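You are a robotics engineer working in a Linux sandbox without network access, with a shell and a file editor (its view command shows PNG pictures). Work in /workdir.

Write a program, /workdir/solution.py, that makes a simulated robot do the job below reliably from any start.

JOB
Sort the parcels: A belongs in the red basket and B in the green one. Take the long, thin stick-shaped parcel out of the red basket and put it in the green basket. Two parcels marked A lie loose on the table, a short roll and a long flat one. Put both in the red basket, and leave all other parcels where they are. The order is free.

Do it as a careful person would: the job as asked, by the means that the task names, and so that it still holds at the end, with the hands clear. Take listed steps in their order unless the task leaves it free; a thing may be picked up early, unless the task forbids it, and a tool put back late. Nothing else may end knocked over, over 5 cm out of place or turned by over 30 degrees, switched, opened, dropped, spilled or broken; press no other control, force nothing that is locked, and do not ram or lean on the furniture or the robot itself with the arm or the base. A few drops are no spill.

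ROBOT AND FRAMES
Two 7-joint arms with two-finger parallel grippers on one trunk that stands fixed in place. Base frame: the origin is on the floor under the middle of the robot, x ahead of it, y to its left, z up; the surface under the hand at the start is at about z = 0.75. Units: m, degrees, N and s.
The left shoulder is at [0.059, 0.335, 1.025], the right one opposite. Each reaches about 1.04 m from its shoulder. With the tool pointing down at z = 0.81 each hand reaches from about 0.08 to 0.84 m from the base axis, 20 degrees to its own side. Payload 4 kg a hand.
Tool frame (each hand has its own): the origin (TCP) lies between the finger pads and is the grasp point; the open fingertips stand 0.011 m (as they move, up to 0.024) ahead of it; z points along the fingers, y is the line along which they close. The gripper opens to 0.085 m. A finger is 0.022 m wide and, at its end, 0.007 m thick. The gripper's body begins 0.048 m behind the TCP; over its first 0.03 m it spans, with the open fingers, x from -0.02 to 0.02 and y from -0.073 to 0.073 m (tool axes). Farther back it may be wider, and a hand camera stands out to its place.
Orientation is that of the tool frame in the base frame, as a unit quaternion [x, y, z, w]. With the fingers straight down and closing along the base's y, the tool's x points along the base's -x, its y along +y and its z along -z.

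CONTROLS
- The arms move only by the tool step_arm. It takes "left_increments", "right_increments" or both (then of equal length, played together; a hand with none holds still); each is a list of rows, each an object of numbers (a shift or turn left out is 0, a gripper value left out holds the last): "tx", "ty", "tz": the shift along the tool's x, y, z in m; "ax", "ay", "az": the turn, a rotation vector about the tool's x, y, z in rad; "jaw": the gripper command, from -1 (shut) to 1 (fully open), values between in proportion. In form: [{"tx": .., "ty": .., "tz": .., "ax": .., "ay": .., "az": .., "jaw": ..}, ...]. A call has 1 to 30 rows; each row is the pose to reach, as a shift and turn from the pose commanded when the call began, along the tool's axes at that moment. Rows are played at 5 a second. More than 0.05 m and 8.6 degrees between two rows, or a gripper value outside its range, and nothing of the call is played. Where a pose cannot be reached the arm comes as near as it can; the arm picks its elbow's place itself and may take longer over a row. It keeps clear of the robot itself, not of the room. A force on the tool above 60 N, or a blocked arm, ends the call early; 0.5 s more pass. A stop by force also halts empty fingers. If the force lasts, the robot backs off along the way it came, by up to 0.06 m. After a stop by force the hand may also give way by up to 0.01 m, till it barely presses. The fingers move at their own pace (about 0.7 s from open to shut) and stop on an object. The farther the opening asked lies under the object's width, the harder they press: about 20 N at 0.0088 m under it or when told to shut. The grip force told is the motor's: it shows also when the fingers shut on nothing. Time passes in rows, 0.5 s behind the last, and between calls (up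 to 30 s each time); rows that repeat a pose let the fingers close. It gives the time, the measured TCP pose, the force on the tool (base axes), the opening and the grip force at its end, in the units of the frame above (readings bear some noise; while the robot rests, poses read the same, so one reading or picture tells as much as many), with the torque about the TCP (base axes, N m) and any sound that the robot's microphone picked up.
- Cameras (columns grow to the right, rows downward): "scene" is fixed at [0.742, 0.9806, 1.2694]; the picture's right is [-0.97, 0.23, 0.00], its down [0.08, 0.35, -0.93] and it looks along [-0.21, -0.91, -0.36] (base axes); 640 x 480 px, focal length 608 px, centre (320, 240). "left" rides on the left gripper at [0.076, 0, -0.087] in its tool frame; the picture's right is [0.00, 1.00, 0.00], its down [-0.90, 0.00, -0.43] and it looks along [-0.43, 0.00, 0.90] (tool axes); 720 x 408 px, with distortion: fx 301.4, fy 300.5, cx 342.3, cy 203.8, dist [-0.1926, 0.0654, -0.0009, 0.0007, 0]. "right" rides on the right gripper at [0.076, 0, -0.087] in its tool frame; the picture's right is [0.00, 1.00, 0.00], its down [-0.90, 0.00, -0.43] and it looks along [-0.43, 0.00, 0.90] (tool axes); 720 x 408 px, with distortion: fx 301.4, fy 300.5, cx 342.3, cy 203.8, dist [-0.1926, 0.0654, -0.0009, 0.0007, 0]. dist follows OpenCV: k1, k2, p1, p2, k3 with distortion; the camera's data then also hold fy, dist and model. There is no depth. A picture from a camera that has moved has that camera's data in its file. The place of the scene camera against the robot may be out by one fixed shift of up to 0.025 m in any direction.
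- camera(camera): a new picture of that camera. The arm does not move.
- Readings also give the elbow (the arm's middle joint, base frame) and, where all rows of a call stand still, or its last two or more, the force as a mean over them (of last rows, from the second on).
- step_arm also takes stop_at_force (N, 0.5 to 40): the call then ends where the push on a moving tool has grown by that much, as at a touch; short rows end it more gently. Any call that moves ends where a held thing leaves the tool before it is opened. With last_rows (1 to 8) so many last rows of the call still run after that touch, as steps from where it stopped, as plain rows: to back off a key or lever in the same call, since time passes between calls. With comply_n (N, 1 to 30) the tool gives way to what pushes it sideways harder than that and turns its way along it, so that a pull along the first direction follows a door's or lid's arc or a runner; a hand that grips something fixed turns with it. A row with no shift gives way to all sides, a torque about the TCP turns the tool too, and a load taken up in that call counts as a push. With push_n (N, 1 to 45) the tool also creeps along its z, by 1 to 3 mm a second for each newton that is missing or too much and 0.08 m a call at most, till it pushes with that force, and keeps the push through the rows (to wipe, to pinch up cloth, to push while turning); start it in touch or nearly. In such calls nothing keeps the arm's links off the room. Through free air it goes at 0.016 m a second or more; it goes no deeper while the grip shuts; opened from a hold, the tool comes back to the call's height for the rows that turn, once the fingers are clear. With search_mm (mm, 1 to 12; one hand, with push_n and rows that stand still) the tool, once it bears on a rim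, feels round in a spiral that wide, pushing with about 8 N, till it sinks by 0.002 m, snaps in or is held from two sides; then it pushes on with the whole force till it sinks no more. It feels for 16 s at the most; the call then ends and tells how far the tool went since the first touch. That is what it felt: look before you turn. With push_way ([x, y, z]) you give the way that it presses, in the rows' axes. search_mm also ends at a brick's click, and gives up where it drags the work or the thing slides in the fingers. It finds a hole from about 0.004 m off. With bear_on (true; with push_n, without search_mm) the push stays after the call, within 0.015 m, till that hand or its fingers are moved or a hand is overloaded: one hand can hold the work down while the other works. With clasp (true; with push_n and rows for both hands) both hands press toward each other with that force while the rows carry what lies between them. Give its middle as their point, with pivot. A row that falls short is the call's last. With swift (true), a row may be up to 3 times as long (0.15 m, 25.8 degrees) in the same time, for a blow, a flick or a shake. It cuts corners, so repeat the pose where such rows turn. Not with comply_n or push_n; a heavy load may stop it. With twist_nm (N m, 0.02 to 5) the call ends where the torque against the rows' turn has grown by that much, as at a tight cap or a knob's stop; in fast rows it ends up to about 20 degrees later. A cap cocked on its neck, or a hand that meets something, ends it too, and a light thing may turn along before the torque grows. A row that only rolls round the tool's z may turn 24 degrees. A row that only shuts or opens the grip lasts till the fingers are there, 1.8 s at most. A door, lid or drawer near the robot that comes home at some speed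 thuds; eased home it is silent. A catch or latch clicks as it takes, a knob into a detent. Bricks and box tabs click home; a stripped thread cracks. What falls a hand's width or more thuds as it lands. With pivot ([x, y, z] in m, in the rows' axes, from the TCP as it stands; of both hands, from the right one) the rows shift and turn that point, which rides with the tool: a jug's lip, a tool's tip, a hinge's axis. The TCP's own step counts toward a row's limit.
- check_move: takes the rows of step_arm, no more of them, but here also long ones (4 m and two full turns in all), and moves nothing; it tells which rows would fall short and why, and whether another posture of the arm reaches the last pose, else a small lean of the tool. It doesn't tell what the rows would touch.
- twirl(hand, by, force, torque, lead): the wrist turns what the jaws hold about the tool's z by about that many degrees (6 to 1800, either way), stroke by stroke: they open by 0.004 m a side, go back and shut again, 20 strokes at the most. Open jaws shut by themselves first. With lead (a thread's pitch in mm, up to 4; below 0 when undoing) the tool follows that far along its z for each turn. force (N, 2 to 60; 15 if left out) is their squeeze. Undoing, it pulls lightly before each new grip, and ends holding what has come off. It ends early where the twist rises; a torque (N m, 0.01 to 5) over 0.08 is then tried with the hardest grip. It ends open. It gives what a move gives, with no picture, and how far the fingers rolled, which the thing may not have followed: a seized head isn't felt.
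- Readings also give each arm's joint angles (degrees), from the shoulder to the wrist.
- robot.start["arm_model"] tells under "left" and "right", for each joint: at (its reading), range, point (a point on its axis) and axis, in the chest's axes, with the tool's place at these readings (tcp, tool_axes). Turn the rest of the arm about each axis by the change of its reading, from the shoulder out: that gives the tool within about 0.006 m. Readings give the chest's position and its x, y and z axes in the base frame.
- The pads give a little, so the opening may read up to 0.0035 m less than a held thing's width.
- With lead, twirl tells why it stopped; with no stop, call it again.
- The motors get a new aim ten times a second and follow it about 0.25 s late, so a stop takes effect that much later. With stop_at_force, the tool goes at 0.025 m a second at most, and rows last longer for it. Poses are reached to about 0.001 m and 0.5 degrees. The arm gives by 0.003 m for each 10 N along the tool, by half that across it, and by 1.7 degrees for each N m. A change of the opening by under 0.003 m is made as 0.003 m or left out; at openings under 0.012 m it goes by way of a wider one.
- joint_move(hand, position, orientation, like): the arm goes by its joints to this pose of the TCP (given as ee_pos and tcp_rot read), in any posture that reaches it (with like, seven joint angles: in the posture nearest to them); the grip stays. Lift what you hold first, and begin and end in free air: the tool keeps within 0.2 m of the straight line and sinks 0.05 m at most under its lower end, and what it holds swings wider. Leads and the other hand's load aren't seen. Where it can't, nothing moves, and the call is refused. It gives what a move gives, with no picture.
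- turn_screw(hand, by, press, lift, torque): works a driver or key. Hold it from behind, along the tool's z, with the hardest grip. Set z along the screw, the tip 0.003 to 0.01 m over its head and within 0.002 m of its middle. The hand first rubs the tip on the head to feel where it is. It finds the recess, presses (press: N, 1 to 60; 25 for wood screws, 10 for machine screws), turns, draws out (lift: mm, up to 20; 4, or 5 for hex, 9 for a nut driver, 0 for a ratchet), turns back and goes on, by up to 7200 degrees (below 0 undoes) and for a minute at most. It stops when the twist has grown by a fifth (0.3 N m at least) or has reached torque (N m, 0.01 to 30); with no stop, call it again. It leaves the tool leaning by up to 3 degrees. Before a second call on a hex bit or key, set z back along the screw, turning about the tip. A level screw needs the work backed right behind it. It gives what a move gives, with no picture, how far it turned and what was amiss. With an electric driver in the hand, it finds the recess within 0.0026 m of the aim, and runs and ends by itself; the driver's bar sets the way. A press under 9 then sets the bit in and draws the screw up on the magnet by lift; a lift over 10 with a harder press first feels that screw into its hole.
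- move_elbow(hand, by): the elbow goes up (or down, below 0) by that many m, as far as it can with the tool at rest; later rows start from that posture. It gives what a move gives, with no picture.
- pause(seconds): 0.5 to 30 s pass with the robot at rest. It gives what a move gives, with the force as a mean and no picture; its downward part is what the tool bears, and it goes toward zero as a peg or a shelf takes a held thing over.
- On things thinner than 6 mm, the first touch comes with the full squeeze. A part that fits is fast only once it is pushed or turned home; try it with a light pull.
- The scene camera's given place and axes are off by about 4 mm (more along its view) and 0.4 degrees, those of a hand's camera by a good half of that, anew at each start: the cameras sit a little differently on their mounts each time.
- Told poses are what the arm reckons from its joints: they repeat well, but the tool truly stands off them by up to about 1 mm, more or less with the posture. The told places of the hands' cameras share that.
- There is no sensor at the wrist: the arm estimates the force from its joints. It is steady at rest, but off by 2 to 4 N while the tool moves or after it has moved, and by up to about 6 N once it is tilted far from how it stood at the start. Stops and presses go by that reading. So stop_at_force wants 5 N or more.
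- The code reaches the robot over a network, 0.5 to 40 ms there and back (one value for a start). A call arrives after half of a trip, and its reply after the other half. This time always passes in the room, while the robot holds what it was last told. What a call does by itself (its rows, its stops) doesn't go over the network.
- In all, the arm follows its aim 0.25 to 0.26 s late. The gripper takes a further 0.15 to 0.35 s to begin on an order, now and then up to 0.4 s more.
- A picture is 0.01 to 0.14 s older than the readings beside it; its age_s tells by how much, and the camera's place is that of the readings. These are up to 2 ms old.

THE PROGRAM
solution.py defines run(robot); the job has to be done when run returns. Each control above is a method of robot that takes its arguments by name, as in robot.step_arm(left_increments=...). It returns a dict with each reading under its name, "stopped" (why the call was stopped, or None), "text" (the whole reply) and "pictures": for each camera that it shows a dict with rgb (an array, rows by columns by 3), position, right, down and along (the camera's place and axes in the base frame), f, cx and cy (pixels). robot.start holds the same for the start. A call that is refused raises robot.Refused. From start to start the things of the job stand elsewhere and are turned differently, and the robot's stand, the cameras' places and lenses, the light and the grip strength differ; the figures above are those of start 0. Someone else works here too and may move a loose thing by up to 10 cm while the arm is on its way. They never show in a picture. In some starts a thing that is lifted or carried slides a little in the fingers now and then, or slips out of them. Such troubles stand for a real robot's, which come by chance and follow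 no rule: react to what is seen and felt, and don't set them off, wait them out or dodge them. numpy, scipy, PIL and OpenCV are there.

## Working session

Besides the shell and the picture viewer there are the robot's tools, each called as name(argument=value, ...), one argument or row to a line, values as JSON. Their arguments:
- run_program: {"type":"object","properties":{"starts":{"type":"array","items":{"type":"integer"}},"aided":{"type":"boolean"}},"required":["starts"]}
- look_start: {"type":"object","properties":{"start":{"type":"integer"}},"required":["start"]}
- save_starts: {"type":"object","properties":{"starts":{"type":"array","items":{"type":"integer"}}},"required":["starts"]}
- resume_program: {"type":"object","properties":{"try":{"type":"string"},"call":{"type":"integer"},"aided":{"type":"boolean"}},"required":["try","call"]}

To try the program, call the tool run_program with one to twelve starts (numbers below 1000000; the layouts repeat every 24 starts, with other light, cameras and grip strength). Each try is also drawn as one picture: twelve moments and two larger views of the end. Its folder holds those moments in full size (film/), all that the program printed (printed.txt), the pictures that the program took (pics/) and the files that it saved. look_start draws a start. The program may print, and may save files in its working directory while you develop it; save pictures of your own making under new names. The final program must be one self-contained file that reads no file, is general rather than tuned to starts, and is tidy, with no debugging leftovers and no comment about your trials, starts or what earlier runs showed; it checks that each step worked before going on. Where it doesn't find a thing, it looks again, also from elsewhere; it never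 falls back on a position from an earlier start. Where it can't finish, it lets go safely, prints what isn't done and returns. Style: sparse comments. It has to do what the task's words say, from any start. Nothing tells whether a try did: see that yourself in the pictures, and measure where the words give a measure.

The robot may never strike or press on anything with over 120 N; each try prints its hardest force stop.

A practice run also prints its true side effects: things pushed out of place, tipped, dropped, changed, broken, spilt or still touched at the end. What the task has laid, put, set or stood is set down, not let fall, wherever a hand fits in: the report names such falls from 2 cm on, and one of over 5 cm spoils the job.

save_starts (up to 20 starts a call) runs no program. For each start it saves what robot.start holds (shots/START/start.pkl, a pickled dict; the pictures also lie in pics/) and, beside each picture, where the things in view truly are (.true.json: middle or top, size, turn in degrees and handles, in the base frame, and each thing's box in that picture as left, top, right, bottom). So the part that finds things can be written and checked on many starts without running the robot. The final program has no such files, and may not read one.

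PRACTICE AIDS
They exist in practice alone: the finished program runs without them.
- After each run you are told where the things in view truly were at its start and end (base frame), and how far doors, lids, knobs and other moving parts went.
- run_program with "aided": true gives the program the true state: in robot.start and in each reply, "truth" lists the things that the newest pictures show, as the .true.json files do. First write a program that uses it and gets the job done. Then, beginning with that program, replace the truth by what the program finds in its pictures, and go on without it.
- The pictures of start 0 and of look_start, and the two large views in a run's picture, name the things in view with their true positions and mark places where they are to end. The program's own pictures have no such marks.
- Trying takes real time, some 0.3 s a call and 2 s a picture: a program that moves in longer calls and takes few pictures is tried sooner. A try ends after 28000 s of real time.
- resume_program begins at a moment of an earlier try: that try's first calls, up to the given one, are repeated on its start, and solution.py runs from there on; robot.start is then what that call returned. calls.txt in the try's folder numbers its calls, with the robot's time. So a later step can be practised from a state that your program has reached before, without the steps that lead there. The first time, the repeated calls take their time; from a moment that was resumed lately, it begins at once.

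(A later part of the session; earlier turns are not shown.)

```bash
cd /workdir; sed -n 420,860p dev/main.py
```

```text
    for colour, basket in baskets.items():
        inside = beyond_floor(basket, points) < 0
        parcel[inside] = field(views, colour)(surface)[inside] < 0.5
    parcel = cv2.morphologyEx((parcel & (heights > 0.008)).astype(np.uint8), cv2.MORPH_OPEN, disc(7))
    result = np.zeros(CELLS, np.float32)
    result[window] = cv2.morphologyEx(heights * parcel, cv2.MORPH_OPEN, disc(7))
    return result


def find_ridge(views, heights, name, near, radius):
    """Score and pose of the stick or the roll in a height map, however it is propped up."""
    ridge = ramp(heights - cv2.morphologyEx(heights, cv2.MORPH_OPEN, disc(23)), 0.004, 0.014)

    def level(points):
        return ridge[cell_of(points)]

    score, frame = match_outline(level, level, OUTLINE[name], near, radius, CELL)
    along = np.linspace(-0.42, 0.42, 24) * SIZE[name][0]
    tops = np.median(heights[cell_of(apply(frame, lattice(along, [-0.004, 0, 0.004])))], 1)
    slope = np.median((tops[12:] - tops[:12]) / (along[12:] - along[:12]))
    frame = at_height(frame, TABLE + np.median(tops - slope * along) - SIZE[name][2] / 2 * np.hypot(1, slope))
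    frame = frame @ pose(axes=spin(-np.arctan(slope) * Y))
    return score, refine_outline(field(views, "parcel"), OUTLINE[name], frame, 0.006)


# Planning

Grip = namedtuple("Grip", "cost hand frame opening way kind")


class Obstacles:
    """Level distance to the nearest basket wall or parcel, in layers over the table."""

    def __init__(self, baskets, heights):
        self.layers = np.ones((LAYERS + 1, *CELLS), np.float16)
        beyond = np.min([beyond_floor(basket, GRID) for basket in baskets], 0)
        handles = np.any([(np.abs(local(basket, GRID)[..., :2]) < (0.204, 0.058)).all(-1) for basket in baskets], 0)
        for k in range(LAYERS):
            z = TABLE + k * LAYER
            inner = WALL_FLARE * (z - TABLE) / (RIM - TABLE)
            within = (beyond < RIM_REACH) | handles if z > RIM - 0.024 else beyond < inner + 0.012
            self.layers[k] = distance_to((TABLE + heights > z + 0.002) | (within & (beyond > inner) & (z < RIM + 0.004)))

    def gap(self, frames, points, lifts=((0, 0, 0),)):
        if frames.size * len(points) > 1e6:
            return np.concatenate([self.gap(half, points, lifts) for half in np.array_split(frames, 2)])
        placed, gaps = apply(frames, points), []
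        for lift in lifts:
            moved = placed + lift
            layer = np.clip(((moved[..., 2] - TABLE) / LAYER).astype(int), 0, LAYERS)
            gaps.append(self.layers[(layer, *cell_of(moved))].min(-1))
        return np.min(gaps, 0).astype(float)


def way_out(way=Z):
    return np.outer([0, 0.025, 0.05, 0.075, 0.1], way)


def crowding(gap, roomy=0.016):
    return 3 * toward_limit(-gap, -roomy, -0.0015)


def strain_with_lift(hand, frames):
    return strain(hand, frames) + strain(hand, at_height(frames, TRAVEL))


def cheapest(costs, surcharge, bound=np.inf, batch=150):
    """Minimise costs + surcharge(indices), working out the surcharge only where it can matter."""
    best, order = None, np.argsort(costs)
    for start in range(0, len(order), batch):
        chosen = order[start:start + batch]
        chosen = chosen[costs[chosen] < bound]
        if not len(chosen):
            break
        totals = costs[chosen] + surcharge(chosen)
        if totals.min() < bound:
            bound, best = totals.min(), chosen[totals.argmin()]
    return bound, best


def reaching_down(axes, through, lowest, opening):
    """The tool pose whose axis runs through a point and whose fingertips end at height `lowest`."""
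    corners = lattice([-0.011, 0.011], [-opening / 2 - 0.007, opening / 2 + 0.007], tip_reach(opening))
    depth = (lowest - through[2] - (corners @ axes[2]).min()) / axes[2, 2]
    return pose(through + depth * axes[:, 2], axes)


def grasp_options(name, parcel, obstacles, walled):
    """One-handed grips across the stick or the roll, in its own frame: the best for each hand and lean."""
    length, width, height = SIZE[name]
    offsets = np.linspace(-0.27, 0.27, 11) * length
    shapes = {opening: hand_points(opening) for opening in (0.042, 0.048, 0.056, 0.066)}
    best = {}
    for flip, pitch, roll, opening in itertools.product((0, 180), (-32, -22, -11, 0, 11, 20, 28, 35, 42),
                                                        (0, -7, 7, -13, 13), shapes):
        axes = downward(flip * DEG, pitch * DEG, roll * DEG)
        closing = 0 if roll else tip_reach(width) - tip_reach(opening)
        middle = reaching_down(axes, np.zeros(3), 0.003 + closing - height / 2, opening)
        if middle[:3, 3] @ axes[:, 2] + tip_reach(width) < 0:
            continue
        frames = shifted(middle, np.outer(offsets, X))
        tools = parcel @ frames
        way = Z if walled else -tools[0, :3, 2]
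        if way[2] < 0.6 or tools[0, 2, 2] > -0.6:
            continue
        gap = np.minimum(obstacles.gap(tools, shapes[opening], way_out(way)), (opening - width) / 2)
        shared = crowding(gap) + (offsets / length / 0.2) ** 2 + (pitch / 38) ** 2 + (roll / 9) ** 2
        for hand in HANDS:
            costs = shared + strain(hand, tools) + strain(hand, at_height(shifted(tools, 0.1 * way), TRAVEL))
            kind, k = (name, hand, flip, pitch), costs.argmin()
            if costs[k] < (best[kind].cost if kind in best else np.inf):
                best[kind] = Grip(costs[k], hand, frames[k], opening, way, kind)
    return list(best.values())


def poses_at(points, yaws):
    return np.concatenate([pose(points.reshape(-1, 3), spin(yaw * Z)) for yaw in yaws])


def basket_spots(name, basket, obstacles):
    points = apply(at_height(basket, FLOOR + SIZE[name][2] / 2),
                   lattice(spread(-0.14, 0.14, 0.008), spread(-0.104, 0.104, 0.008)))
    spots = poses_at(points, np.arange(0, 360, 10) * DEG)
    costs = crowding(obstacles.gap(spots, underside(name)) - 0.004, 0.022)
    return spots[np.isfinite(costs)], costs[np.isfinite(costs)]


def relay_spots(name, taker, bare, obstacles):
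    """Places on the bare table from which the hand `taker` can take a parcel on."""
    points = lattice(spread(0.32, 0.74, 0.015), spread(-0.4, 0.4, 0.015), TABLE + SIZE[name][2] / 2)
    spots = poses_at(points[bare[cell_of(points)] > 0.03], np.arange(0, 360, 15) * DEG)
    ends = np.array([X, -X]) * SIZE[name][0] / 2
    costs = (crowding(obstacles.gap(spots, underside(name), way_out()[::4]) - 0.008, 0.05)
             + toward_limit(-bare[cell_of(apply(spots, ends))].min(-1), -0.06, -0.014))
    spots, costs = spots[np.isfinite(costs)], costs[np.isfinite(costs)]
    taking = [strain_with_lift(taker, spots @ pose(axes=downward(flip, 25 * DEG))) for flip in (0, np.pi)]
    costs = costs + np.min(taking, 0)
    return spots[np.isfinite(costs)], costs[np.isfinite(costs)]


def plan_carry(name, parcel, grips, spots, spot_costs, obstacles, bound=np.inf):
    """The cheapest pair of grip and spot under `bound`, as (cost, pair or None)."""
    shape, best = hand_points(SIZE[name][1] + 0.014), None
    spot_costs = (spot_costs + span(spots[:, :3, 3] - parcel[:3, 3])
                  + 0.15 * np.abs(wrap(bearing(spots[:, :3, 0]) - bearing(parcel[:3, 0]))))
    for grip in sorted(grips, key=lambda grip: grip.cost):
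        if grip.cost >= bound or not len(spots):
            break
        tools = spots @ grip.frame
        bound, k = cheapest(grip.cost + spot_costs + strain_with_lift(grip.hand, tools),
                            lambda some: crowding(obstacles.gap(tools[some], shape, way_out()[:3]), 0.02), bound)
        if k is not None:
            best = (grip, spots[k])
    return bound, best


def clasp_grips(left_lean, right_lean):
    """Two open fingers at the flat parcel's left end and a shut hand at its right: a three-point hold."""
    length, _, height = SIZE["flat"]
    grips = {}
    for hand, axes, thickness, opening in (
            ("left", spin(-left_lean * X) @ downward(np.pi), 0.011, 0.044 - 0.1 * left_lean),
            ("right", downward(-np.pi / 2, right_lean), 0.0125, 0.0)):
        frame = reaching_down(axes, SIDE[hand] * (length / 2 + thickness) * X, 0.0025 - height / 2, opening)
        grips[hand] = Grip(0, hand, frame, opening, Z, "clasp")
    return grips


def clasp_tools(parcel, grips, apart=0.0, up=0.0):
    return {hand: parcel @ shifted(grip.frame, SIDE[hand] * apart * X + up * Z) for hand, grip in grips.items()}


def clasp_strain(spots, grips):
    return sum(strain(hand, tools) + strain(hand, shifted(tools, np.outer(FLAT_TRAVEL - spots[:, 2, 3], Z)))
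               for hand, tools in clasp_tools(spots, grips).items())


def clasp_crowding(spots, grips, obstacles, apart):
    return sum(crowding(obstacles.gap(tools, hand_points(grips[hand].opening), way_out()))
               for hand, tools in clasp_tools(spots, grips, apart).items()) / 2


def plan_clasp(basket, obstacles):
    """The lowest berth in the basket to which both hands can bring the flat parcel, and their grips."""
    square = np.pi / 2 + wrap(bearing(basket[:3, 0]), np.pi / 2)
    points = apply(pose(basket[:3, 3], spin(square * Z)), lattice(spread(-0.04, 0.04, 0.005), spread(-0.08, 0.08, 0.004)))
    spots = poses_at(points, square + np.array([-20, -10, -3, 0, 3, 10, 20]) * DEG)
    spots = np.concatenate([at_height(spots, TABLE + SIZE["flat"][2] / 2 + rest) for rest in np.arange(0.0055, 0.09, LAYER)])
    costs = crowding(obstacles.gap(spots, underside("flat")) - 0.002, 0.014) + 130 * (spots[:, 2, 3] - TABLE)
    spots, costs = spots[np.isfinite(costs)], costs[np.isfinite(costs)]
    bound, best = np.inf, None
    for left_lean, right_lean in itertools.product((0, 4, 7), (12, 18, 24, 29, 34)) if len(spots) else ():
        grips = clasp_grips(left_lean * DEG, right_lean * DEG)
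        bound, k = cheapest(costs + (left_lean / 7) ** 2 + (right_lean / 40) ** 2 + clasp_strain(spots, grips),
                            lambda some: clasp_crowding(spots[some], grips, obstacles, 0.003), bound)
        if k is not None:
            best = (grips, spots[k])
    if best is None:
        raise Setback("no room in the basket that both hands can reach")
    return best


def staging_costs(spots, grips, obstacles, inset):
    """How well the flat parcel can be clasped and lifted at these places on the table."""
    return (clasp_strain(spots, grips) + clasp_crowding(spots, grips, obstacles, 0.012)
            + crowding(obstacles.gap(spots, underside("flat"), way_out()) - 0.008, 0.03)
            + toward_limit(-inset[cell_of(spots[:, :3, 3])], -0.11, -0.05))


def slide_routes(parcel, goal):
    """Ways to slide a parcel to the goal: aside, round on the spot, and on."""
    turn = wrap(bearing(goal[:3, 0]) - bearing(parcel[:3, 0]), np.pi)
    detours = lattice(spread(-0.09, 0.09, 0.015), spread(-0.15, 0.15, 0.05)).reshape(-1, 3)
    for via, angle in itertools.product([goal[:3, 3], *(parcel[:3, 3] + detours)], (turn, turn - np.copysign(np.pi, turn))):
        turned = [pose(via, spin(part * angle * Z) @ parcel[:3, :3]) for part in np.linspace(0, 1, 9)]
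        route = np.array([*pose(np.linspace(parcel[:3, 3], via, 4)[:-1], parcel[:3, :3]), *turned,
                          *pose(np.linspace(via, goal[:3, 3], 9)[1:], turned[-1][:3, :3])])
        yield 3 * span(np.diff(route[:, :3, 3], axis=0)).sum() + 0.3 * abs(angle), route, route[[3, 11, -1]]


def sliding_grips(name, offsets):
    """Open fingertips pressing on a parcel, in line with its length and at these offsets across it."""
    opening, top, grips = min(OPEN, SIZE[name][0] * 0.42), SIZE[name][2] / 2, []
    for hand, facing, pitch, offset in itertools.product(HANDS, (-90, 90), (0, -15, 15, -28, 28, 40), offsets):
        axes = downward(facing * DEG, pitch * DEG)
        frame = pose(offset * Y + top * Z - axes @ (-0.011 * np.sign(pitch), 0, tip_reach(opening)), axes)
        grips.append(Grip((pitch / 25) ** 2 + (offset / 0.025) ** 2, hand, frame, opening, None, "slide"))
    return grips


def plan_slide(name, routes, grips, obstacles, inset, bound=np.inf):
    """The cheapest grip and stations for sliding a parcel, as (cost, pair or None)."""
    outline, shape, rated, best = underside(name), hand_points(grips[0].opening), [], None
    for cost, route, stations in routes:
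        gaps, insets = obstacles.gap(route, outline), inset[cell_of(route[:, :3, 3])]
        # A parcel that starts near something may stay as near, but not come nearer.
        cost += crowding(gaps.min() + max(0.0, 0.012 - gaps[0]), 0.025)
        cost += toward_limit(-insets.min() - max(0.0, 0.045 - insets[0]), -0.08, -0.04)
        rated.append((cost + toward_limit(-insets[3:].min(), -0.09, -0.04), route, stations))
    for cost, route, stations in sorted(rated, key=lambda entry: entry[0]):
        for grip in grips:
            if cost + grip.cost >= bound:
                continue
            tools = route @ grip.frame
            facing = wrap(bearing(tools[:, :3, 0]) - bearing(tools[:, :3, 3] - SHOULDER[grip.hand]))
            total = cost + grip.cost + strain_with_lift(grip.hand, tools).max()
            if total >= bound or np.abs(np.diff(facing)).max() > np.pi:
                continue
            way = max((Z, -tools[0, :3, 2]), key=lambda way: min(obstacles.gap(tools[0], shape, way_out(way)), 0.02))
            total += crowding(min(obstacles.gap(tools, shape).min(), obstacles.gap(tools[0], shape, way_out(way)),
                                  obstacles.gap(tools[-1], shape, way_out())), 0.02)
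            if total < bound:
                bound, best = total, (grip._replace(way=way), stations)
    return bound, best


def viewpoint(hand, spot, height):
    """Cost and tool pose for looking at a spot from about `height` above it."""
    yaw, options = bearing(spot - SHOULDER[hand]), []
    for pitch, back in itertools.product((0, 10, 18, 26, 34, 42, 50), (0.0, 0.05, 0.1, 0.15)):
        axes = downward(yaw, pitch * DEG)
        camera = np.array([*spot[:2], TABLE + height]) - back * spin(yaw * Z) @ X
        tool = pose(camera - axes @ CAMERA, axes)
        off_centre = np.arctan2(back, height) / DEG - (pitch - 21)
        around = shifted(tool, SCAN_STEPS @ spin(yaw * Z).T)
        options.append((strain(hand, around).max() + (off_centre / 15) ** 2 + (back / 0.1) ** 2, tool))
    return min(options, key=lambda option: option[0])


# Motion

class Arms:
    def __init__(self, robot):
        self.robot, self.state = robot, robot.start

    def tool(self, hand):
        return pose(self.state[f"{hand}_ee_pos"], Rotation.from_quat(self.state[f"{hand}_tcp_rot"]).as_matrix())

    def opening(self, hand):
        return min(self.state[f"{hand}_width"], OPEN)

    def force(self, hand):
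        return np.array(self.state[f"{hand}_force"])

    def picture(self, hand):
        picture = self.robot.camera(camera=hand)["pictures"][hand]
        return dict(picture, **{key: np.asarray(picture[key], float) for key in ("position", "right", "down", "along")})

    def move(self, goals, jaws=None, step=0.04, turn=8, hold=1, **options):
        """Move in straight lines, turning the way that avoids the wrists' stops. Gives why it stopped, or None."""
        origins, courses, count = {hand: self.tool(hand) for hand in goals}, {}, 1
        for hand, goal in goals.items():
            ends = []
            for frame in (origins[hand], goal):
                (lean, yaw), ahead = lean_and_yaw(frame[:3, :3]), bearing(frame[:3, 3] - SHOULDER[hand])
                ends.append(np.r_[frame[:3, 3], lean, ahead + wrap(yaw - ahead)])
            change = ends[1] - ends[0]
            courses[hand] = (ends[0], change)
            count = max(count, np.linalg.norm(change[:3]) / step, (np.linalg.norm(change[3:6]) + abs(change[6])) / DEG / turn)
        count = int(np.ceil(count))
        parts = np.minimum(np.arange(1, count + hold + 1) / count, 1)
        for first in range(0, len(parts), 30):
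            increments = {}
            for hand, (start, change) in courses.items():
                jaw = {"jaw": float(np.clip(2 * jaws[hand] / OPEN - 1, -1, 1))} if jaws else {}
                frames = [pose(v[:3], spin(v[3:6]) @ downward(v[6])) for v in start + np.outer(parts[first:first + 30], change)]
                rows = [np.r_[row[:3, 3], Rotation.from_matrix(row[:3, :3]).as_rotvec()].tolist()
                        for row in np.linalg.inv(origins[hand]) @ frames]
                increments[f"{hand}_increments"] = [dict(zip(("tx", "ty", "tz", "ax", "ay", "az"), row), **jaw) for row in rows]
                origins[hand] = frames[-1]
            self.state = self.robot.step_arm(**increments, **options)
            if self.state["stopped"] or self.miss(origins) > 0.02:
                return self.state["stopped"] or "the arm fell short"
        return None

    def miss(self, goals):
        """How far the hands are from their goals, a turn counting as its arc at 0.1 m."""
        probes = np.vstack([np.zeros(3), 0.1 * X, 0.1 * Y])
        return max(np.linalg.norm(apply(self.tool(hand), probes) - apply(goal, probes), axis=1).max()
                   for hand, goal in goals.items())

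    def go(self, goals, jaws=None, **options):
        stopped = self.move(goals, jaws, **options)
        if not stopped and self.miss(goals) > 0.005:
            stopped = self.move(goals, jaws, **options)
        if stopped or self.miss(goals) > 0.008:
            raise Setback(stopped or "the arm fell short")

    def feel(self, goals, force=7):
        """Move slowly toward the goals until something is touched twice at the same place."""
        touched = None
        for _ in range(4):
            if not self.move(goals, step=0.005, stop_at_force=force) or self.miss(goals) < 0.002:
                break
            if touched and self.miss(touched) < 0.002:
                break
            touched = {hand: self.tool(hand) for hand in goals}

    def set_jaws(self, jaws):
        self.move({hand: self.tool(hand) for hand in jaws}, jaws, hold=5)

    def rise(self, hands, way=Z, **options):
        low = [hand for hand in hands if self.tool(hand)[2, 3] < TRAVEL - 0.005]
        if low and way[2] < 0.99:
            self.go({hand: shifted(self.tool(hand), 0.1 * way) for hand in low}, hold=0, **options)
        if low:
            self.go({hand: at_height(self.tool(hand), TRAVEL) for hand in low}, **options)

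    def straighten(self, hand, goal):
        """Go to a pose by the joints, into the posture with the elbow up."""
        target = {"hand": hand, "position": goal[:3, 3].tolist(),
                  "orientation": Rotation.from_matrix(goal[:3, :3]).as_quat().tolist()}
        for options in ({"like": posture(hand, goal)[0].tolist()}, {}):
            try:
                self.state = self.robot.joint_move(**target, **options)
                return
            except self.robot.Refused:
                continue

    def keep_posture(self, hand):
        tool = self.tool(hand)
        drift = np.abs(np.array(self.state[f"{hand}_joint angles"]) - posture(hand, tool)[0])
        if drift.max() > 45:
            self.go({hand: READY[hand]})
            self.straighten(hand, READY[hand])

    def park(self, hand):
        if self.miss({hand: PARKED[hand]}) > 0.02:
            self.rise([hand])
            self.go({hand: PARKED[hand]}, {hand: OPEN})
            self.keep_posture(hand)
            if self.miss({hand: PARKED[hand]}) > 0.02:
                self.go({hand: PARKED[hand]})

    def travel(self, goals, jaws):
        """Bring empty hands to their goals above the baskets, with an idle arm out of the way."""
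        for hand in set(HANDS) - set(goals):
            self.park(hand)
        self.rise(goals)
        self.go({hand: at_height(goal, max(goal[2, 3], TRAVEL)) for hand, goal in goals.items()}, jaws, hold=2)
        if any(abs(self.opening(hand) - jaws[hand]) > 0.004 for hand in goals):
            self.set_jaws(jaws)
        if self.miss(goals) > 0.005:
            self.go(goals, step=0.02, hold=2)


# The job

class Sorter:
    def __init__(self, robot):
        self.arms = Arms(robot)
        self.setbacks = (Setback, robot.Refused)
        self.tints, self.baskets, self.contents, self.parcels = {}, {}, {}, {}
        self.mapped, self.astray = set(), set()
        self.failures = Counter()
        self.inset = self.bare = self.near_table = None

    # Looking

    def view(self, hand, load=None):
        return View(self.arms.picture(hand), self.arms.tool(hand), self.arms.opening(hand), self.tints[hand], load)

    def look(self, spot, height, steps=np.zeros((1, 3))):
        options = {hand: viewpoint(hand, spot, height) for hand in HANDS}
        hand = min(HANDS, key=lambda hand: options[hand][0] - 2 * SIDE[hand] * spot[1])
        cost, tool = options[hand]
        if not np.isfinite(cost):
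            raise Setback("no hand can look there")
        self.arms.travel({hand: tool}, {hand: OPEN})
        views = [self.view(hand)]
        for step in steps[1:]:
            self.arms.go({hand: shifted(tool, spin(bearing(tool[:3, 0]) * Z) @ step)}, hold=2)
            views.append(self.view(hand))
        return views

    def overview(self, aside):
        """Pictures of the whole table from both hands."""
        shots = []
        for x, pitch in ((0.40, 20), (0.66, 34)):
            goals = {hand: pose([x, 0.29 * SIDE[hand] + aside, 1.12], downward(0, pitch * DEG)) for hand in HANDS}
            self.arms.travel(goals, dict.fromkeys(HANDS, OPEN))
            shots += [(hand, self.arms.picture(hand), self.arms.tool(hand)) for hand in HANDS]
        for hand in HANDS:
            self.tints[hand] = wood_tint([picture for taker, picture, _ in shots if taker == hand])
        return [View(picture, tool, OPEN, self.tints[hand]) for hand, picture, tool in shots]

    def survey(self, aside):
        """Find the table's top and both baskets, and map what is in them."""
        for hand in HANDS * 2:
            if self.arms.miss({hand: READY[hand]}) > 0.02:
                self.arms.straighten(hand, READY[hand])
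        views = self.overview(aside)
        wood = cv2.blur(np.nan_to_num(field(views, "wood")(GRID)), (7, 7)) > 0.4
        wood = cv2.morphologyEx(wood.astype(np.uint8), cv2.MORPH_OPEN, disc(11))
        count, labels, stats, _ = cv2.connectedComponentsWithStats(wood)
        wood &= stats[labels, cv2.CC_STAT_AREA] * CELL ** 2 > 0.03
        if not wood.any():
            raise Setback("the table is not in view")
        top = cv2.fillConvexPoly(np.zeros_like(wood), cv2.convexHull(cv2.findNonZero(wood)), 1) > 0
        self.inset, self.near_table = distance_to(~top), distance_to(top) < 0.07
        self.bare = np.minimum(self.inset - 0.02, distance_to(cv2.morphologyEx(wood, cv2.MORPH_CLOSE, disc(13)) == 0) + 0.02)
```

```bash
cd /workdir; sed -n 860,1300p dev/main.py
```

```text
        self.bare = np.minimum(self.inset - 0.02, distance_to(cv2.morphologyEx(wood, cv2.MORPH_CLOSE, disc(13)) == 0) + 0.02)
        for colour in ("green", "red"):
            self.place_basket(views, colour)
            self.scan(colour)
        for name in ("flat", "roll"):
            self.spot(views, name)

    def place_basket(self, views, colour):
        middle = rough_basket(views, colour)
        if middle is None:
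            raise Setback(f"the {colour} basket is not in view")
        self.baskets[colour] = pose(middle)

    def scan(self, colour):
        """Measure a basket's pose and the heights of what lies in it."""
        self.mapped.discard(colour)
        for _ in range(3):
            expected = self.baskets[colour][:3, 3]
            views = self.look(expected, 0.37, SCAN_STEPS)
            basket = find_basket(views, colour, expected)
            if basket is None:
                self.place_basket(self.overview(0.0), colour)
                continue
            self.baskets[colour] = basket
            if span(basket[:3, 3] - expected) < 0.04:
                heights = parcel_heights(views, basket[:3, 3], self.baskets)
                self.contents[colour] = (views, heights * (beyond_floor(basket, GRID) < WALL_FLARE))
                self.mapped.add(colour)
                return
        raise Setback(f"the {colour} basket cannot be made out")

    def basket_at(self, point, margin=WALL_FLARE):
        return next((colour for colour, basket in self.baskets.items() if beyond_floor(basket, point) < margin), None)

    def free_of_others(self, name):
        free = np.ones(CELLS, bool)
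        for other, frame in self.parcels.items():
            if other != name and other not in self.astray and name != "flat":
                free &= ~covers(frame, other, GRID, 0.003)
        return free

    def find_on_table(self, view, name, near, radius):
        allowed = self.near_table & self.free_of_others(name)
        for basket in self.baskets.values():
            allowed &= beyond_floor(basket, GRID) > 0
        score, frame = find_lying([view], name, np.array([*near[:2], TABLE + SIZE[name][2] / 2]), radius, allowed)
        return score + 0.17 * (name != "stick" and has_label(view, name, frame)), frame

    def spot(self, views, name):
        score, frame = max((self.find_on_table(view, name, view.picture["position"] + 0.04 * X, 0.48) for view in views),
                           key=lambda found: found[0])
        if score > 0.5:
            self.parcels[name] = frame
        return score > 0.5

    def seek_on_table(self, name):
        near = self.parcels[name][:3, 3]
        # Looking from the side away from a basket shows what its rim overhangs.
        basket = min(self.baskets.values(), key=lambda basket: beyond_floor(basket, near))
        away = (near - basket[:3, 3]) / span(near - basket[:3, 3]) * 0.05 * (beyond_floor(basket, near) < 0.12)
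        score, frame = self.find_on_table(self.look(near + away, 0.31)[0], name, near, 0.16)
        return frame if score > 0.5 else None

    def seek_by_height(self, name, views, heights, near, ground):
        score, frame = find_ridge(views, heights * self.free_of_others(name), name, near, 0.18)
        resting = ground + SIZE[name][2] / 2
        if frame[2, 3] < resting + 0.008 and abs(frame[2, 0]) * SIZE[name][0] < 0.015:
            frame = pose([*frame[:2, 3], resting], spin(bearing(frame[:3, 0]) * Z))
        return frame if score > 0.5 else None

    def seek_in_basket(self, name, colour):
        if colour not in self.mapped:
            self.scan(colour)
        (views, heights), middle = self.contents[colour], self.baskets[colour][:3, 3]
        if name != "flat":
            return self.seek_by_height(name, views, heights, middle, FLOOR)
        inside = beyond_floor(self.baskets[colour], GRID) < WALL_FLARE
        score, frame = max((find_lying(views, name, np.array([*middle[:2], z]), 0.12, inside)
                            for z in np.arange(FLOOR + 0.015, RIM - 0.02, 0.018)), key=lambda found: found[0])
        return frame if score > 0.4 and has_label(views[0], name, frame) else None

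    def sightings(self, name):
        """Look where a parcel was last, then farther and farther afield."""
        near = self.parcels[name][:3, 3] if name in self.parcels else None
        colour = "red" if near is None and name == "stick" else None if near is None else self.basket_at(near)
        if colour:
            yield self.seek_in_basket(name, colour)
        if near is not None and name in self.astray and name != "flat":
            views = self.look(near, 0.35, SCAN_STEPS)
            yield self.seek_by_height(name, views, parcel_heights(views, near, self.baskets) * (self.inset > 0), near, TABLE)
        if near is not None and not colour:
            yield self.seek_on_table(name)
        for aside in (0.0, 0.1, -0.1):
            if self.spot(self.overview(aside), name):
                yield self.seek_on_table(name)
            self.mapped.clear()
            for colour in ("red", "green"):
                yield self.seek_in_basket(name, colour)

    def locate(self, name):
        frame = next((frame for frame in self.sightings(name) if frame is not None), None)
        if frame is None:
            self.parcels.pop(name, None)
        else:
            self.parcels[name] = frame
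            self.astray.discard(name)
        return frame

    def confirm(self, name, hands):
        """A last look before touching a parcel; gives its corrected pose."""
        expected, views = self.parcels[name], [self.view(hand) for hand in hands]
        score, frame = find_lying(views, name, expected[:3, 3], 0.012, np.ones(CELLS, bool))
        if abs(expected[2, 0]) > 0.1:
            return expected
        if score < 0.3 or mismatch(expected, frame, SIZE[name][0]) > 0.012:
            raise Setback("it has moved")
        self.parcels[name] = aligned(frame, expected)
        return self.parcels[name]

    def confirm_basket(self, colour, hand, name, parcel):
        """Check from above, past the load, that a basket and its parcels are still where they were mapped."""
        corners = np.array(list(itertools.product((-1, 1), repeat=3))) * (SIZE[name] / 2 + (0.015, 0.003, 0.006))
        view, basket = self.view(hand, local(self.arms.tool(hand), apply(parcel, corners))), self.baskets[colour]
        if not matches_map(view, colour, basket, self.contents[colour][1] * ~covers(self.parcels[name], name, GRID, 0.01)):
            self.failures["moved"] += 1
            if self.failures["moved"] < 3:
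                raise Setback(f"the {colour} basket or something in it has moved")

    def obstacles(self, without):
        heights = np.max([heights for _, heights in self.contents.values()], 0)
        frame = self.parcels[without]
        if self.basket_at(frame[:3, 3]):
            heights[covers(frame, without, GRID, 0.005)] = 0
            heights = cv2.morphologyEx(heights, cv2.MORPH_OPEN, disc(5))
        for name, frame in self.parcels.items():
            if name != without and not self.basket_at(frame[:3, 3]):
                heights[covers(frame, name, GRID, 0.002)] = frame[2, 3] + SIZE[name][2] / 2 - TABLE + 0.003
        return Obstacles(self.baskets.values(), heights)

    # Handling

    def holding(self, hand):
        return 0.012 < self.arms.opening(hand) < 0.039

    def pick(self, name, grip):
        arms, hand = self.arms, grip.hand
        arms.travel({hand: shifted(self.parcels[name] @ grip.frame, 0.09 * grip.way)}, {hand: grip.opening})
        goal = self.confirm(name, [hand]) @ grip.frame
        arms.feel({hand: shifted(goal, 0.035 * grip.way)})
        arms.feel({hand: goal})
        if arms.miss({hand: goal}) < 0.007:
            arms.set_jaws({hand: 0.0})
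            if self.holding(hand):
                return
            arms.set_jaws({hand: grip.opening})
        arms.rise([hand], grip.way, step=0.02)
        raise Setback("the fingers did not get hold of it")

    def set_down(self, hand, goal, way=Z, tolerance=np.inf):
        """Lower the load until it rests and let go, unless it is held up farther off than `tolerance`."""
        arms = self.arms
        arms.feel({hand: shifted(goal, -0.002 * way)}, force=6)
        if not self.holding(hand):
            raise Setback("it slipped from the fingers")
        if arms.miss({hand: goal}) > tolerance:
            raise Setback("something is in the way below it")
        arms.set_jaws({hand: arms.opening(hand) + 0.016})
        arms.rise([hand], way, step=0.02)

    def carry(self, name, grip, spot):
        arms, hand = self.arms, grip.hand
        self.failures[grip.kind] += 1
        self.pick(name, grip)
        origin, goal = arms.tool(hand), spot @ grip.frame
        colour = self.basket_at(spot[:3, 3])
        self.mapped -= {self.basket_at(origin[:3, 3])}
        try:
            arms.rise([hand], grip.way, step=0.015)
            arms.go({hand: at_height(goal, TRAVEL)}, step=0.025, turn=6, hold=2)
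            if not self.holding(hand):
                raise Setback("it slipped from the fingers")
            if colour:
                self.confirm_basket(colour, hand, name, arms.tool(hand) @ np.linalg.inv(grip.frame))
            self.set_down(hand, goal, tolerance=0.025)
        except self.setbacks:
            if self.holding(hand):
                self.take_back(hand, origin, grip.way)
            self.parcels[name] = arms.tool(hand) @ np.linalg.inv(grip.frame)
            self.astray.add(name)
            raise
        self.failures[grip.kind] -= 1
        self.parcels[name] = spot
        self.mapped -= {colour}

    def take_back(self, hand, origin, way):
        try:
            self.arms.rise([hand], step=0.015)
            self.arms.go({hand: at_height(shifted(origin, 0.1 * way), TRAVEL)}, step=0.025, turn=6)
            self.arms.feel({hand: shifted(origin, 0.1 * way)})
            self.set_down(hand, origin, way)
        except self.setbacks:
            if self.holding(hand):
                self.set_down(hand, at_height(self.arms.tool(hand), origin[2, 3]))

    def slide(self, name, grip, stations):
        """Press the fingertips on a parcel and slide it through the stations."""
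        arms, hand = self.arms, grip.hand
        arms.travel({hand: shifted(self.parcels[name] @ grip.frame, 0.09 * grip.way)}, {hand: grip.opening})
        goal = self.confirm(name, [hand]) @ grip.frame
        arms.feel({hand: shifted(goal, -0.005 * grip.way)}, force=6)
        if arms.miss({hand: goal}) > 0.008:
            arms.rise([hand], grip.way, step=0.02)
            raise Setback("the fingertips did not meet it as expected")
        self.mapped -= {self.basket_at(goal[:3, 3])}
        press = {"push_n": SLIDE_FORCE[name], "push_way": (-goal[2, :3]).tolist()}
        arms.move({hand: arms.tool(hand)}, hold=4, **press)
        for station in stations:
            # The parcel turns a little less than the fingertips do.
            lag = np.clip(wrap(bearing(station[:3, 0]) - bearing(self.parcels[name][:3, 0])), -2.5 * DEG, 2.5 * DEG)
            goal = at_height(station @ pose(axes=spin(lag * Z)) @ grip.frame, arms.tool(hand)[2, 3])
            far = mismatch(station, self.parcels[name], SIZE[name][0]) > 0.004
            if far and arms.move({hand: goal}, step=0.015, turn=4.5, **press):
                break
            self.parcels[name] = station
        self.parcels[name] = arms.tool(hand) @ np.linalg.inv(grip.frame)
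        arms.rise([hand], step=0.025)

    def free_up(self, name, obstacles):
        """Slide the stick or the roll out from where the fingers cannot get round it."""
        parcel, bound, best = self.parcels[name], np.inf, None
        for heading in np.arange(0, 360, 30) * DEG:
            way = spin(heading * Z) @ X
            courses = [parcel @ pose(np.outer(np.linspace(0, length, 6), way)) for length in (0.09, 0.06, 0.04)]
            routes = [(60 * max(0.0, 0.08 - obstacles.gap(course[-1], np.zeros((1, 3)), way_out())), course, course[-1:])
                      for course in courses]
            bound, plan = plan_slide(name, routes, sliding_grips(name, [-0.005 * way[1]]), obstacles, self.inset, bound)
            best = plan or best
        if best is None:
            raise Setback("no hand can get at it")
        self.slide(name, *best)

    def advance_bar(self, name):
        """Take the stick or the roll to its basket, or else to where the nearer hand can take it on."""
        parcel, basket, obstacles = self.parcels[name], self.baskets[HOME[name]], self.obstacles(name)
        grips = [grip._replace(cost=grip.cost + 0.4 * self.failures[grip.kind])
                 for grip in grasp_options(name, parcel, obstacles, self.basket_at(parcel[:3, 3]))]
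        taker = min(HANDS, key=lambda hand: span(basket[:3, 3] - SHOULDER[hand]))
        cost, direct = plan_carry(name, parcel, grips, *basket_spots(name, basket, obstacles), obstacles)
        bound = cost - 2.5 - 2 * self.failures[name, "relay"]
        _, relay = plan_carry(name, parcel, grips, *relay_spots(name, taker, self.bare, obstacles), obstacles, bound)
        if relay or direct:
            self.carry(name, *(relay or direct))
            self.failures[name, "relay"] += relay is not None
        else:
            self.free_up(name, obstacles)

    def squeeze(self):
        """The weaker of the two hands' pushes on what is between them, and their distance."""
        line = self.arms.tool("left")[:3, 3] - self.arms.tool("right")[:3, 3]
        distance = np.linalg.norm(line)
        return min(SIDE[hand] * self.arms.force(hand) @ line / distance for hand in HANDS), distance

    def shift_clasped(self, goal, distance, step):
        """Carry the clasped parcel to a pose and check that it is still between the hands."""
        arms, change = self.arms, goal @ np.linalg.inv(self.parcels["flat"])
        before = np.mean([arms.tool(hand)[:3, 3] for hand in HANDS], 0)
        stopped = arms.move({hand: change @ arms.tool(hand) for hand in HANDS}, step=step, hold=3, clasp=True, push_n=CLASP_FORCE)
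        after = np.mean([arms.tool(hand)[:3, 3] for hand in HANDS], 0)
        self.parcels["flat"] = shifted(goal, after - apply(change, before[None])[0])
        push, apart = self.squeeze()
        if stopped or push < 4 or abs(apart - distance) > 0.01:
            raise Setback(stopped or "it is not between the hands")

    def unclasp(self, lowest):
        """Lower the clasped parcel until it rests; the stop itself eases the squeeze."""
        arms, parcel = self.arms, self.parcels["flat"]
        if self.squeeze()[0] > 4:
            drop = (lowest + SIZE["flat"][2] / 2 - parcel[2, 3]) * Z
            arms.move({hand: shifted(arms.tool(hand), drop) for hand in HANDS}, step=0.003, stop_at_force=7)
        arms.move({hand: shifted(arms.tool(hand), 0.006 * SIDE[hand] * parcel[:3, 0]) for hand in HANDS}, step=0.001)
        arms.rise(HANDS, step=0.015)

    def carry_flat(self, grips, berth):
        arms = self.arms
        arms.travel(clasp_tools(self.parcels["flat"], grips, 0.012, 0.11), {hand: grips[hand].opening for hand in HANDS})
        origin = self.confirm("flat", HANDS)
        arms.feel(clasp_tools(origin, grips, 0.012, 0.035))
        arms.feel(clasp_tools(origin, grips, 0.012))
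        if arms.miss(clasp_tools(origin, grips, 0.012)) > 0.005:
            raise Setback("the fingers did not get down beside it")
        arms.go(clasp_tools(origin, grips, 0.002), step=0.002)
        distance = np.linalg.norm(grips["left"].frame[:3, 3] - grips["right"].frame[:3, 3])
        try:
            arms.move({hand: arms.tool(hand) for hand in HANDS}, hold=6, clasp=True, push_n=CLASP_FORCE)
            self.parcels["flat"] = shifted(origin, np.mean(
                [arms.tool(hand)[:3, 3] - tool[:3, 3] for hand, tool in clasp_tools(origin, grips).items()], 0))
            self.shift_clasped(shifted(origin, 0.012 * Z), distance, 0.004)
            self.shift_clasped(at_height(origin, FLAT_TRAVEL), distance, 0.012)
            self.shift_clasped(at_height(berth, FLAT_TRAVEL), distance, 0.014)
            self.confirm_basket("red", "right", "flat", self.parcels["flat"])
            self.shift_clasped(shifted(berth, 0.006 * Z), distance, 0.008)
        except self.setbacks:
            self.astray.add("flat")
            try:
                push, apart = self.squeeze()
                if push > 4 and abs(apart - distance) < 0.01:
                    for station in (at_height(self.parcels["flat"], FLAT_TRAVEL), at_height(origin, FLAT_TRAVEL),
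                                    shifted(origin, 0.008 * Z)):
                        self.shift_clasped(station, distance, 0.012)
            finally:
                self.unclasp(TABLE)
            raise
        self.unclasp(FLOOR)
        self.mapped.discard("red")

    def advance_flat(self):
        """Clasp the flat parcel and lay it in the basket, or first slide it to where that can be done."""
        obstacles = self.obstacles("flat")
        grips, berth = plan_clasp(self.baskets["red"], obstacles)
        parcel = self.parcels["flat"] = aligned(self.parcels["flat"], berth)
        points = lattice(spread(0.34, 0.62, 0.015), spread(-0.08, 0.34, 0.03), parcel[2, 3])
        spots = np.concatenate([[parcel], poses_at(points, [bearing(berth[:3, 0])])])
        costs = staging_costs(spots, grips, obstacles, self.inset) + 2 * span(spots[:, :3, 3] - berth[:3, 3])
        if parcel[:3, 0] @ berth[:3, 0] > np.cos(12 * DEG) and costs[0] < costs.min() + 0.8 + 0.5 * self.failures["slide"]:
            self.carry_flat(grips, berth)
            return
        costs = (costs + span(spots[:, :3, 3] - parcel[:3, 3]))[1:]
        pressing = sliding_grips("flat", (0, -0.018, 0.018))
        for k in np.argsort(costs)[:40:8]:
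            if np.isfinite(costs[k]):
                _, plan = plan_slide("flat", slide_routes(parcel, spots[k + 1]), pressing, obstacles, self.inset)
                if plan:
                    self.slide("flat", *plan)
                    self.failures["slide"] += 1
                    return
        raise Setback("it cannot be slid to where both hands reach it")

    def deliver(self, name):
        """Look and act in turn until the parcel is seen in its basket. Gives what went wrong, or None."""
        trouble = "it did not stay in the basket"
        for attempts_left in range(ATTEMPTS, -1, -1):
            try:
                if HOME[name] not in self.mapped:
                    self.scan(HOME[name])
                parcel = self.locate(name)
                if parcel is None:
                    return "it was not found"
                if self.basket_at(parcel[:3, 3], 0) == HOME[name] and parcel[2, 3] < RIM - 0.02:
                    return None
                if attempts_left and name == "flat":
                    self.advance_flat()
                elif attempts_left:
                    self.advance_bar(name)
            except self.setbacks as setback:
                trouble = str(setback)
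                self.mapped.clear()
                self.withdraw()
        return trouble

    def withdraw(self):
        for hand in sorted(HANDS, key=lambda hand: -self.arms.tool(hand)[2, 3]):
            try:
                self.arms.park(hand)
            except self.setbacks:
                if self.arms.tool(hand)[2, 3] > RIM:
                    self.arms.straighten(hand, READY[hand])


def run(robot):
    sorter = Sorter(robot)
    for aside in (0.0, 0.1, -0.1):
        try:
            sorter.survey(aside)
            break
        except sorter.setbacks as setback:
            trouble = setback
            sorter.withdraw()
    else:
        print(f"Not done: no parcel was sorted, because {trouble}.")
        return
    troubles = {name: sorter.deliver(name) for name in ("stick", "roll", "flat")}
    sorter.withdraw()
    for name, trouble in troubles.items():
        if trouble:
            print(f"Not done: the {name} parcel is not in the {HOME[name]} basket ({trouble}).")
    if not any(troubles.values()):
        print("All three parcels are in their baskets.")
```

```bash
cd /workdir; cat dev/instr.py; echo ------; cat dev/drop.py; echo ------; cat dev/mk.sh; cat dev/lg.py; echo -----; cat dev/util.py; echo ----; cat dev/ed.py; ls runs | head -80; sh dev/mk.sh; tail -3 solution.py
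```

```text
import time as _time
_log=open('log.txt','w'); _S={}
def _f(x):
    if isinstance(x,np.ndarray):
        if x.shape==(4,4):
            if x[2,2]<0: l,y=lean_and_yaw(x[:3,:3]); return f'T({x[0,3]:.3f},{x[1,3]:.3f},{x[2,3]:.3f} y{y/DEG:.0f} l{np.linalg.norm(l)/DEG:.0f})'
            return f'P({x[0,3]:.3f},{x[1,3]:.3f},{x[2,3]:.3f} y{bearing(x[:3,0])/DEG:.0f} s{x[2,0]:.2f})'
        return str(np.round(x,3).tolist()) if x.size<5 else '.'
    if isinstance(x,Grip): return f'Grip({x.cost:.2f} {x.hand} {_f(x.frame)} w{x.opening:.3f} {x.kind})'
    if isinstance(x,(float,np.floating)): return f'{x:.3f}'
    if isinstance(x,(list,tuple)): return '['+','.join(map(_f,x))+']' if len(x)<5 else f'<{len(x)}>'
    if isinstance(x,dict): return '{'+','.join(f'{k}:{_f(v)}' for k,v in x.items())+'}'
    if x is None or isinstance(x,(str,int,bool,np.bool_)): return str(x)
    return '.'
def _w(*a): print(*a,file=_log,flush=True)
def _wrap(owner,n,pre=False,args=True):
    f=owner[n] if isinstance(owner,dict) else getattr(owner,n)
    def g(*a,**k):
        t=_time.process_time(); s=' '.join(x for x in map(_f,a) if x!='.') if args else ''
        if pre: _w('##',n,s,'call',_S.get('n'))
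        try: r=f(*a,**k)
        except Exception as e:
            if not getattr(e,'told',0): e.told=1; _w('!!',n,s,repr(e)[:200],'call',_S.get('n'))
            raise
        if n=='move':
            st=a[0].state; _w('   mv',_S['n'],st['t'],s,_f(k),'->',' '.join(f"{_f(a[0].tool(h))} F{st[h+'_force']} w{st[h+'_width']} g{st[h+'_finger_force']} j{[round(j) for j in st[h+'_joint angles']]}" for h in a[1]),r and r[:90] or '')
        elif not pre: _w(' =',n,s,'->',_f(r),f'{_time.process_time()-t:.1f}s')
        return r
    owner.__setitem__(n,g) if isinstance(owner,dict) else setattr(owner,n,g)
for _n in 'deliver carry slide carry_flat scan free_up take_back withdraw overview unclasp set_down'.split(): _wrap(Sorter,_n,True)
for _n in 'locate confirm confirm_basket'.split(): _wrap(Sorter,_n)
for _n in 'move straighten'.split(): _wrap(Arms,_n)
for _n in 'find_basket find_lying find_ridge plan_carry plan_clasp plan_slide grasp_options'.split(): _wrap(globals(),_n,args=False)
class _R:
    def __init__(s,r): s.r=r; s.start=r.start; s.Refused=r.Refused; _S['n']=0; _S['ey']=0
    def __getattr__(s,n):
        def g(**k):
            _S['n']+=1
            try: o=getattr(s.r,n)(**k)
            except s.Refused as e: _w('!! refused',n,str(e)[:300]); raise
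            for t in o.get('truth') or []:
                if 'centre' in t and 'yaw' in t and _S.get(t['name'],None)!=(v:=(t['centre'],t['yaw'],t.get('tilt'))):
                    old=_S.get(t['name']); _S[t['name']]=v
                    if old and (np.abs(np.array(old[0])-v[0]).max()>.003 or abs(old[1]-v[1])>3): _w('  TT',t['name'],*v,t.get('foot_top_z'),'call',_S['n'])
            if n=='camera': _w('   cam',_S['n'],k['camera'],np.round(o['pictures'][k['camera']]['position'],4).tolist())
            else:
                _S['ey']=min(_S['ey'],o['right_elbow'][1])
                x=[l for l in o['text'].split('\n') if not l.startswith(('t:','left_','right_','chest','left joints','right joints')) and 'changed by as much' not in l]
                if x: _w('  ?? call',_S['n'],' | '.join(x)[:400])
            return o
        return g
_run=run
def run(robot):
    _run(_R(robot)); _w('END elbow',_S['ey'],'cpu',round(_time.process_time()),'MB',__import__('resource').getrusage(0).ru_maxrss//1000)
------

_mv=Arms.move; _carry=Sorter.carry; _D={'stick':2,'roll':2}
def _c(self,name,*a):
    _D['s']=self; _D['name']=name
    _D.setdefault('rng',np.random.default_rng(int(self.arms.robot.start['pictures']['left']['rgb'].astype(int).sum())))
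    return _carry(self,name,*a)
def _m(self,goals,jaws=None,**k):
    name=_D.get('name')
    if k.get('turn')==6 and k.get('hold')==2 and _D[name]>0:
        (hand,goal),=goals.items(); a=self.tool(hand); ends=[]
        for f in (a,goal):
            (lean,yaw),ahead=lean_and_yaw(f[:3,:3]),bearing(f[:3,3]-SHOULDER[hand]); ends.append(np.r_[f[:3,3],lean,ahead+wrap(yaw-ahead)])
        vs=np.linspace(*ends,60)
        ok=np.any([np.abs(beyond_floor(b,vs[:,:3])-.025)<.055 for b in _D['s'].baskets.values()],0)
        if ok.any():
            _D[name]-=1; v=vs[_D['rng'].choice(np.where(ok)[0])]; g={hand:pose(v[:3],spin(v[3:6])@downward(v[6]))}
            if not _mv(self,g,None,**k):
                _w('## DROP',name,_f(g)); _mv(self,g,{hand:.045},hold=4); _mv(self,g,{hand:0},hold=4)
            return 'dropped'
    return _mv(self,goals,jaws,**k)
Arms.move=_m; Sorter.carry=_c
------
cd /workdir/dev; cat main.py instr.py > ../solution.py; python3 -c "import main"
import sys,re
for d in sys.argv[1:]:
    lo=0
    if ':' in d: d,lo=d.split(':'); lo=int(lo)
    print('---',d); out=[]; call=0
    for l in open(f'/workdir/runs/{d}/log.txt'):
        l=l.rstrip()
        m=re.match(r'   (mv|cam) (\d+)',l)
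        if m: call=int(m[2])
        if call<lo or not re.match(r'##|!!|END|  \?\?|  TT| = locate',l) or re.match(r'## (scan|set_down|unclasp|withdraw|deliver)',l) or "Setback('dropped')" in l: continue
        if l.startswith('!!') and 'left the tool' in l: continue
        l=re.sub(r' s-?0.00','',l); l=re.sub(r' [\d.]+s$','',l); l=re.sub(r'Grip\(([\d.]+) (\w)\w+ T\([^ ]* y([-\d]+) l(\d+)\) w[\d.]+ (\([^)]*\)|\w+)\)',r'G(\1 \2 y\3 l\4)',l)
        l=re.sub(r'^!! (\w+) .*Setback',r'!! \1 ',l); l=re.sub(r'; the commanded.*','',l); l=re.sub(r'\b0\.','.',l); l=l.replace(' parcel','').replace(' call ','@').replace(' = locate ','L ').replace(' -> ',' ').replace(', ',',')
        out.append(l.strip()[:150])
    print(' | '.join(out))
-----
import json,glob,pickle,numpy as np,cv2
def load(s):
    th={}
    for f in glob.glob(f'/workdir/shots/{s}/pics/*.true.json'):
        for t in json.load(open(f))['things']: th[t['name']]=t
    return pickle.load(open(f'/workdir/shots/{s}/start.pkl','rb')),th
def loadpic(p):
    c=json.load(open(p[:-4]+'.json')); c['rgb']=cv2.imread(p)[:,:,::-1].copy()
    for k in ('position','right','down','along'): c[k]=np.array(c[k])
    return c
def project(c,P):
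    d=np.asarray(P,float)-c['position']
    z=d@c['along']; zz=np.maximum(z,1e-3); x=d@c['right']/zz; y=d@c['down']/zz
    if c.get('dist') is not None:
        k1,k2,p1,p2,k3=c['dist']; r2=x*x+y*y
        k=1+r2*(k1+r2*(k2+r2*k3))
        x,y=x*k+2*p1*x*y+p2*(r2+2*x*x), y*k+p1*(r2+2*y*y)+2*p2*x*y
    u=c['f']*x+c['cx']; v=c.get('fy',c['f'])*y+c['cy']
    return np.stack([np.where(z>1e-3,u,-1e4),np.where(z>1e-3,v,-1e4)],-1)
def ortho(c,ctr,yaw,L,W,z,res):
    a=np.arange(-L/2,L/2,res); b=np.arange(W/2,-W/2,-res)
    A,B=np.meshgrid(a,b); cs,sn=np.cos(np.radians(yaw)),np.sin(np.radians(yaw))
    P=np.stack([ctr[0]+A*cs-B*sn,ctr[1]+A*sn+B*cs,np.full_like(A,z)],-1)
    uv=np.clip(project(c,P),-1e4,1e4).astype(np.float32)
    return cv2.remap(np.ascontiguousarray(c['rgb'][:,:,::-1]),uv[...,0],uv[...,1],cv2.INTER_CUBIC)
def tile(ims,n):
    ims=list(ims)
    while len(ims)%n: ims.append(np.zeros_like(ims[0]))
    return np.vstack([np.hstack(ims[i:i+n]) for i in range(0,len(ims),n)])
def dataset(s):
    r=glob.glob(f'/workdir/runs/00[56]_start{s}')[0]
    th=json.load(open(r+'/truth.json'))
    return {h:[loadpic(p) for p in sorted(glob.glob(r+f'/pics/*_{h}.png'))] for h in('left','right','scene')},th
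GOOD=[s for s in range(24) if s not in(2,6,14,15,18)]
import re
def campics(run):
    """call number -> picture path"""
    calls=[int(l.split()[0]) for l in open(f'/workdir/runs/{run}/calls.txt') if l.strip().endswith('camera')]
    pics=sorted([p for p in glob.glob(f'/workdir/runs/{run}/pics/*.png') if not p.split('/')[-1].startswith('000_')],key=lambda p:int(p.split('/')[-1].split('_')[0]))
    return dict(zip(calls[-len(pics):],pics))
def sheet(items,out='/tmp/v.png',n=2):
    ims=[]
    for run,c in items:
        im=cv2.resize(cv2.imread(campics(run)[c]),(720,408)); cv2.putText(im,f'{run} {c}',(5,20),0,.6,(0,255,255),2); ims.append(im)
    cv2.imwrite(out,tile(ims,n))
def toolof(p):
    R=np.stack([p['right'],p['down'],p['along']],1)@np.array([[0,1,0],[-.9026,0,-.4305],[-.4305,0,.9026]])
    T=np.eye(4); T[:3,:3]=R; T[:3,3]=p['position']-R@np.array([0.076,0,-0.087]); return T
def truth(s):
    return json.load(open(glob.glob(f'/workdir/runs/00[56]_start{s%24}')[0]+'/truth.json'))
----
class Ed:
    def __init__(s,p='/workdir/dev/main.py'): s.p=p; s.s=open(p).read()
    def rep(s,a,b):
        assert s.s.count(a)==1,(s.s.count(a),a); s.s=s.s.replace(a,b)
    def between(s,a,b,new):
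        assert s.s.count(a)==1,(s.s.count(a),a); i=s.s.index(a); j=s.s.index(b,i); s.s=s.s[:i]+new+s.s[j:]
    def save(s): open(s.p,'w').write(s.s)
003_start0
004_start0
005_start0
005_start1
005_start10
005_start11
005_start2
005_start3
005_start4
005_start5
005_start6
005_start7
005_start8
005_start9
006_start12
006_start13
006_start14
006_start15
006_start16
006_start17
006_start18
006_start19
006_start20
006_start21
006_start22
006_start23
007_start0
008_start0
009_start0
010_start25
010_start26
010_start27
010_start28
010_start29
010_start30
010_start31
010_start32
010_start33
010_start34
010_start35
010_start36
011_start1
011_start11
011_start13
011_start16
011_start22
011_start3
011_start4
011_start5
011_start7
011_start8
_run=run
def run(robot):
    _run(_R(robot)); _w('END elbow',_S['ey'],'cpu',round(_time.process_time()),'MB',__import__('resource').getrusage(0).ru_maxrss//1000)
```

run_program(
  starts=[8],
  aided=true,
)

```text
start 8: the program ran to its end; ended at 276 s after 145 calls; force stops 0; side effects: none; picture: runs/012_start8/film.png
truly, at the start (base frame, m): thin stick parcel middle [0.744, 0.084, 0.766], turned -20.0 degrees; long flat parcel middle [0.55, 0.315, 0.76], turned -87.0 degrees; red basket top [0.763, 0.146, 0.754], turned -91.0 degrees; short roll parcel middle [0.583, 0.032, 0.761], turned -81.0 degrees
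truly, at the end (base frame, m): thin stick parcel middle [0.774, -0.535, 0.766], turned -20.0 degrees; long flat parcel middle [0.697, 0.163, 0.786], turned -90.0 degrees; red basket top [0.763, 0.146, 0.754], turned -91.0 degrees
truly, parts that move: right drawer of the table slides from 0 (shut) to 310 (open) mm: 0 at the start, 0 to 0 on the way, 0 at the end; left drawer of the table slides from 0 (shut) to 310 (open) mm: 0 at the start, 0 to 0 on the way, 0 at the end
All three parcels are in their baskets.
```

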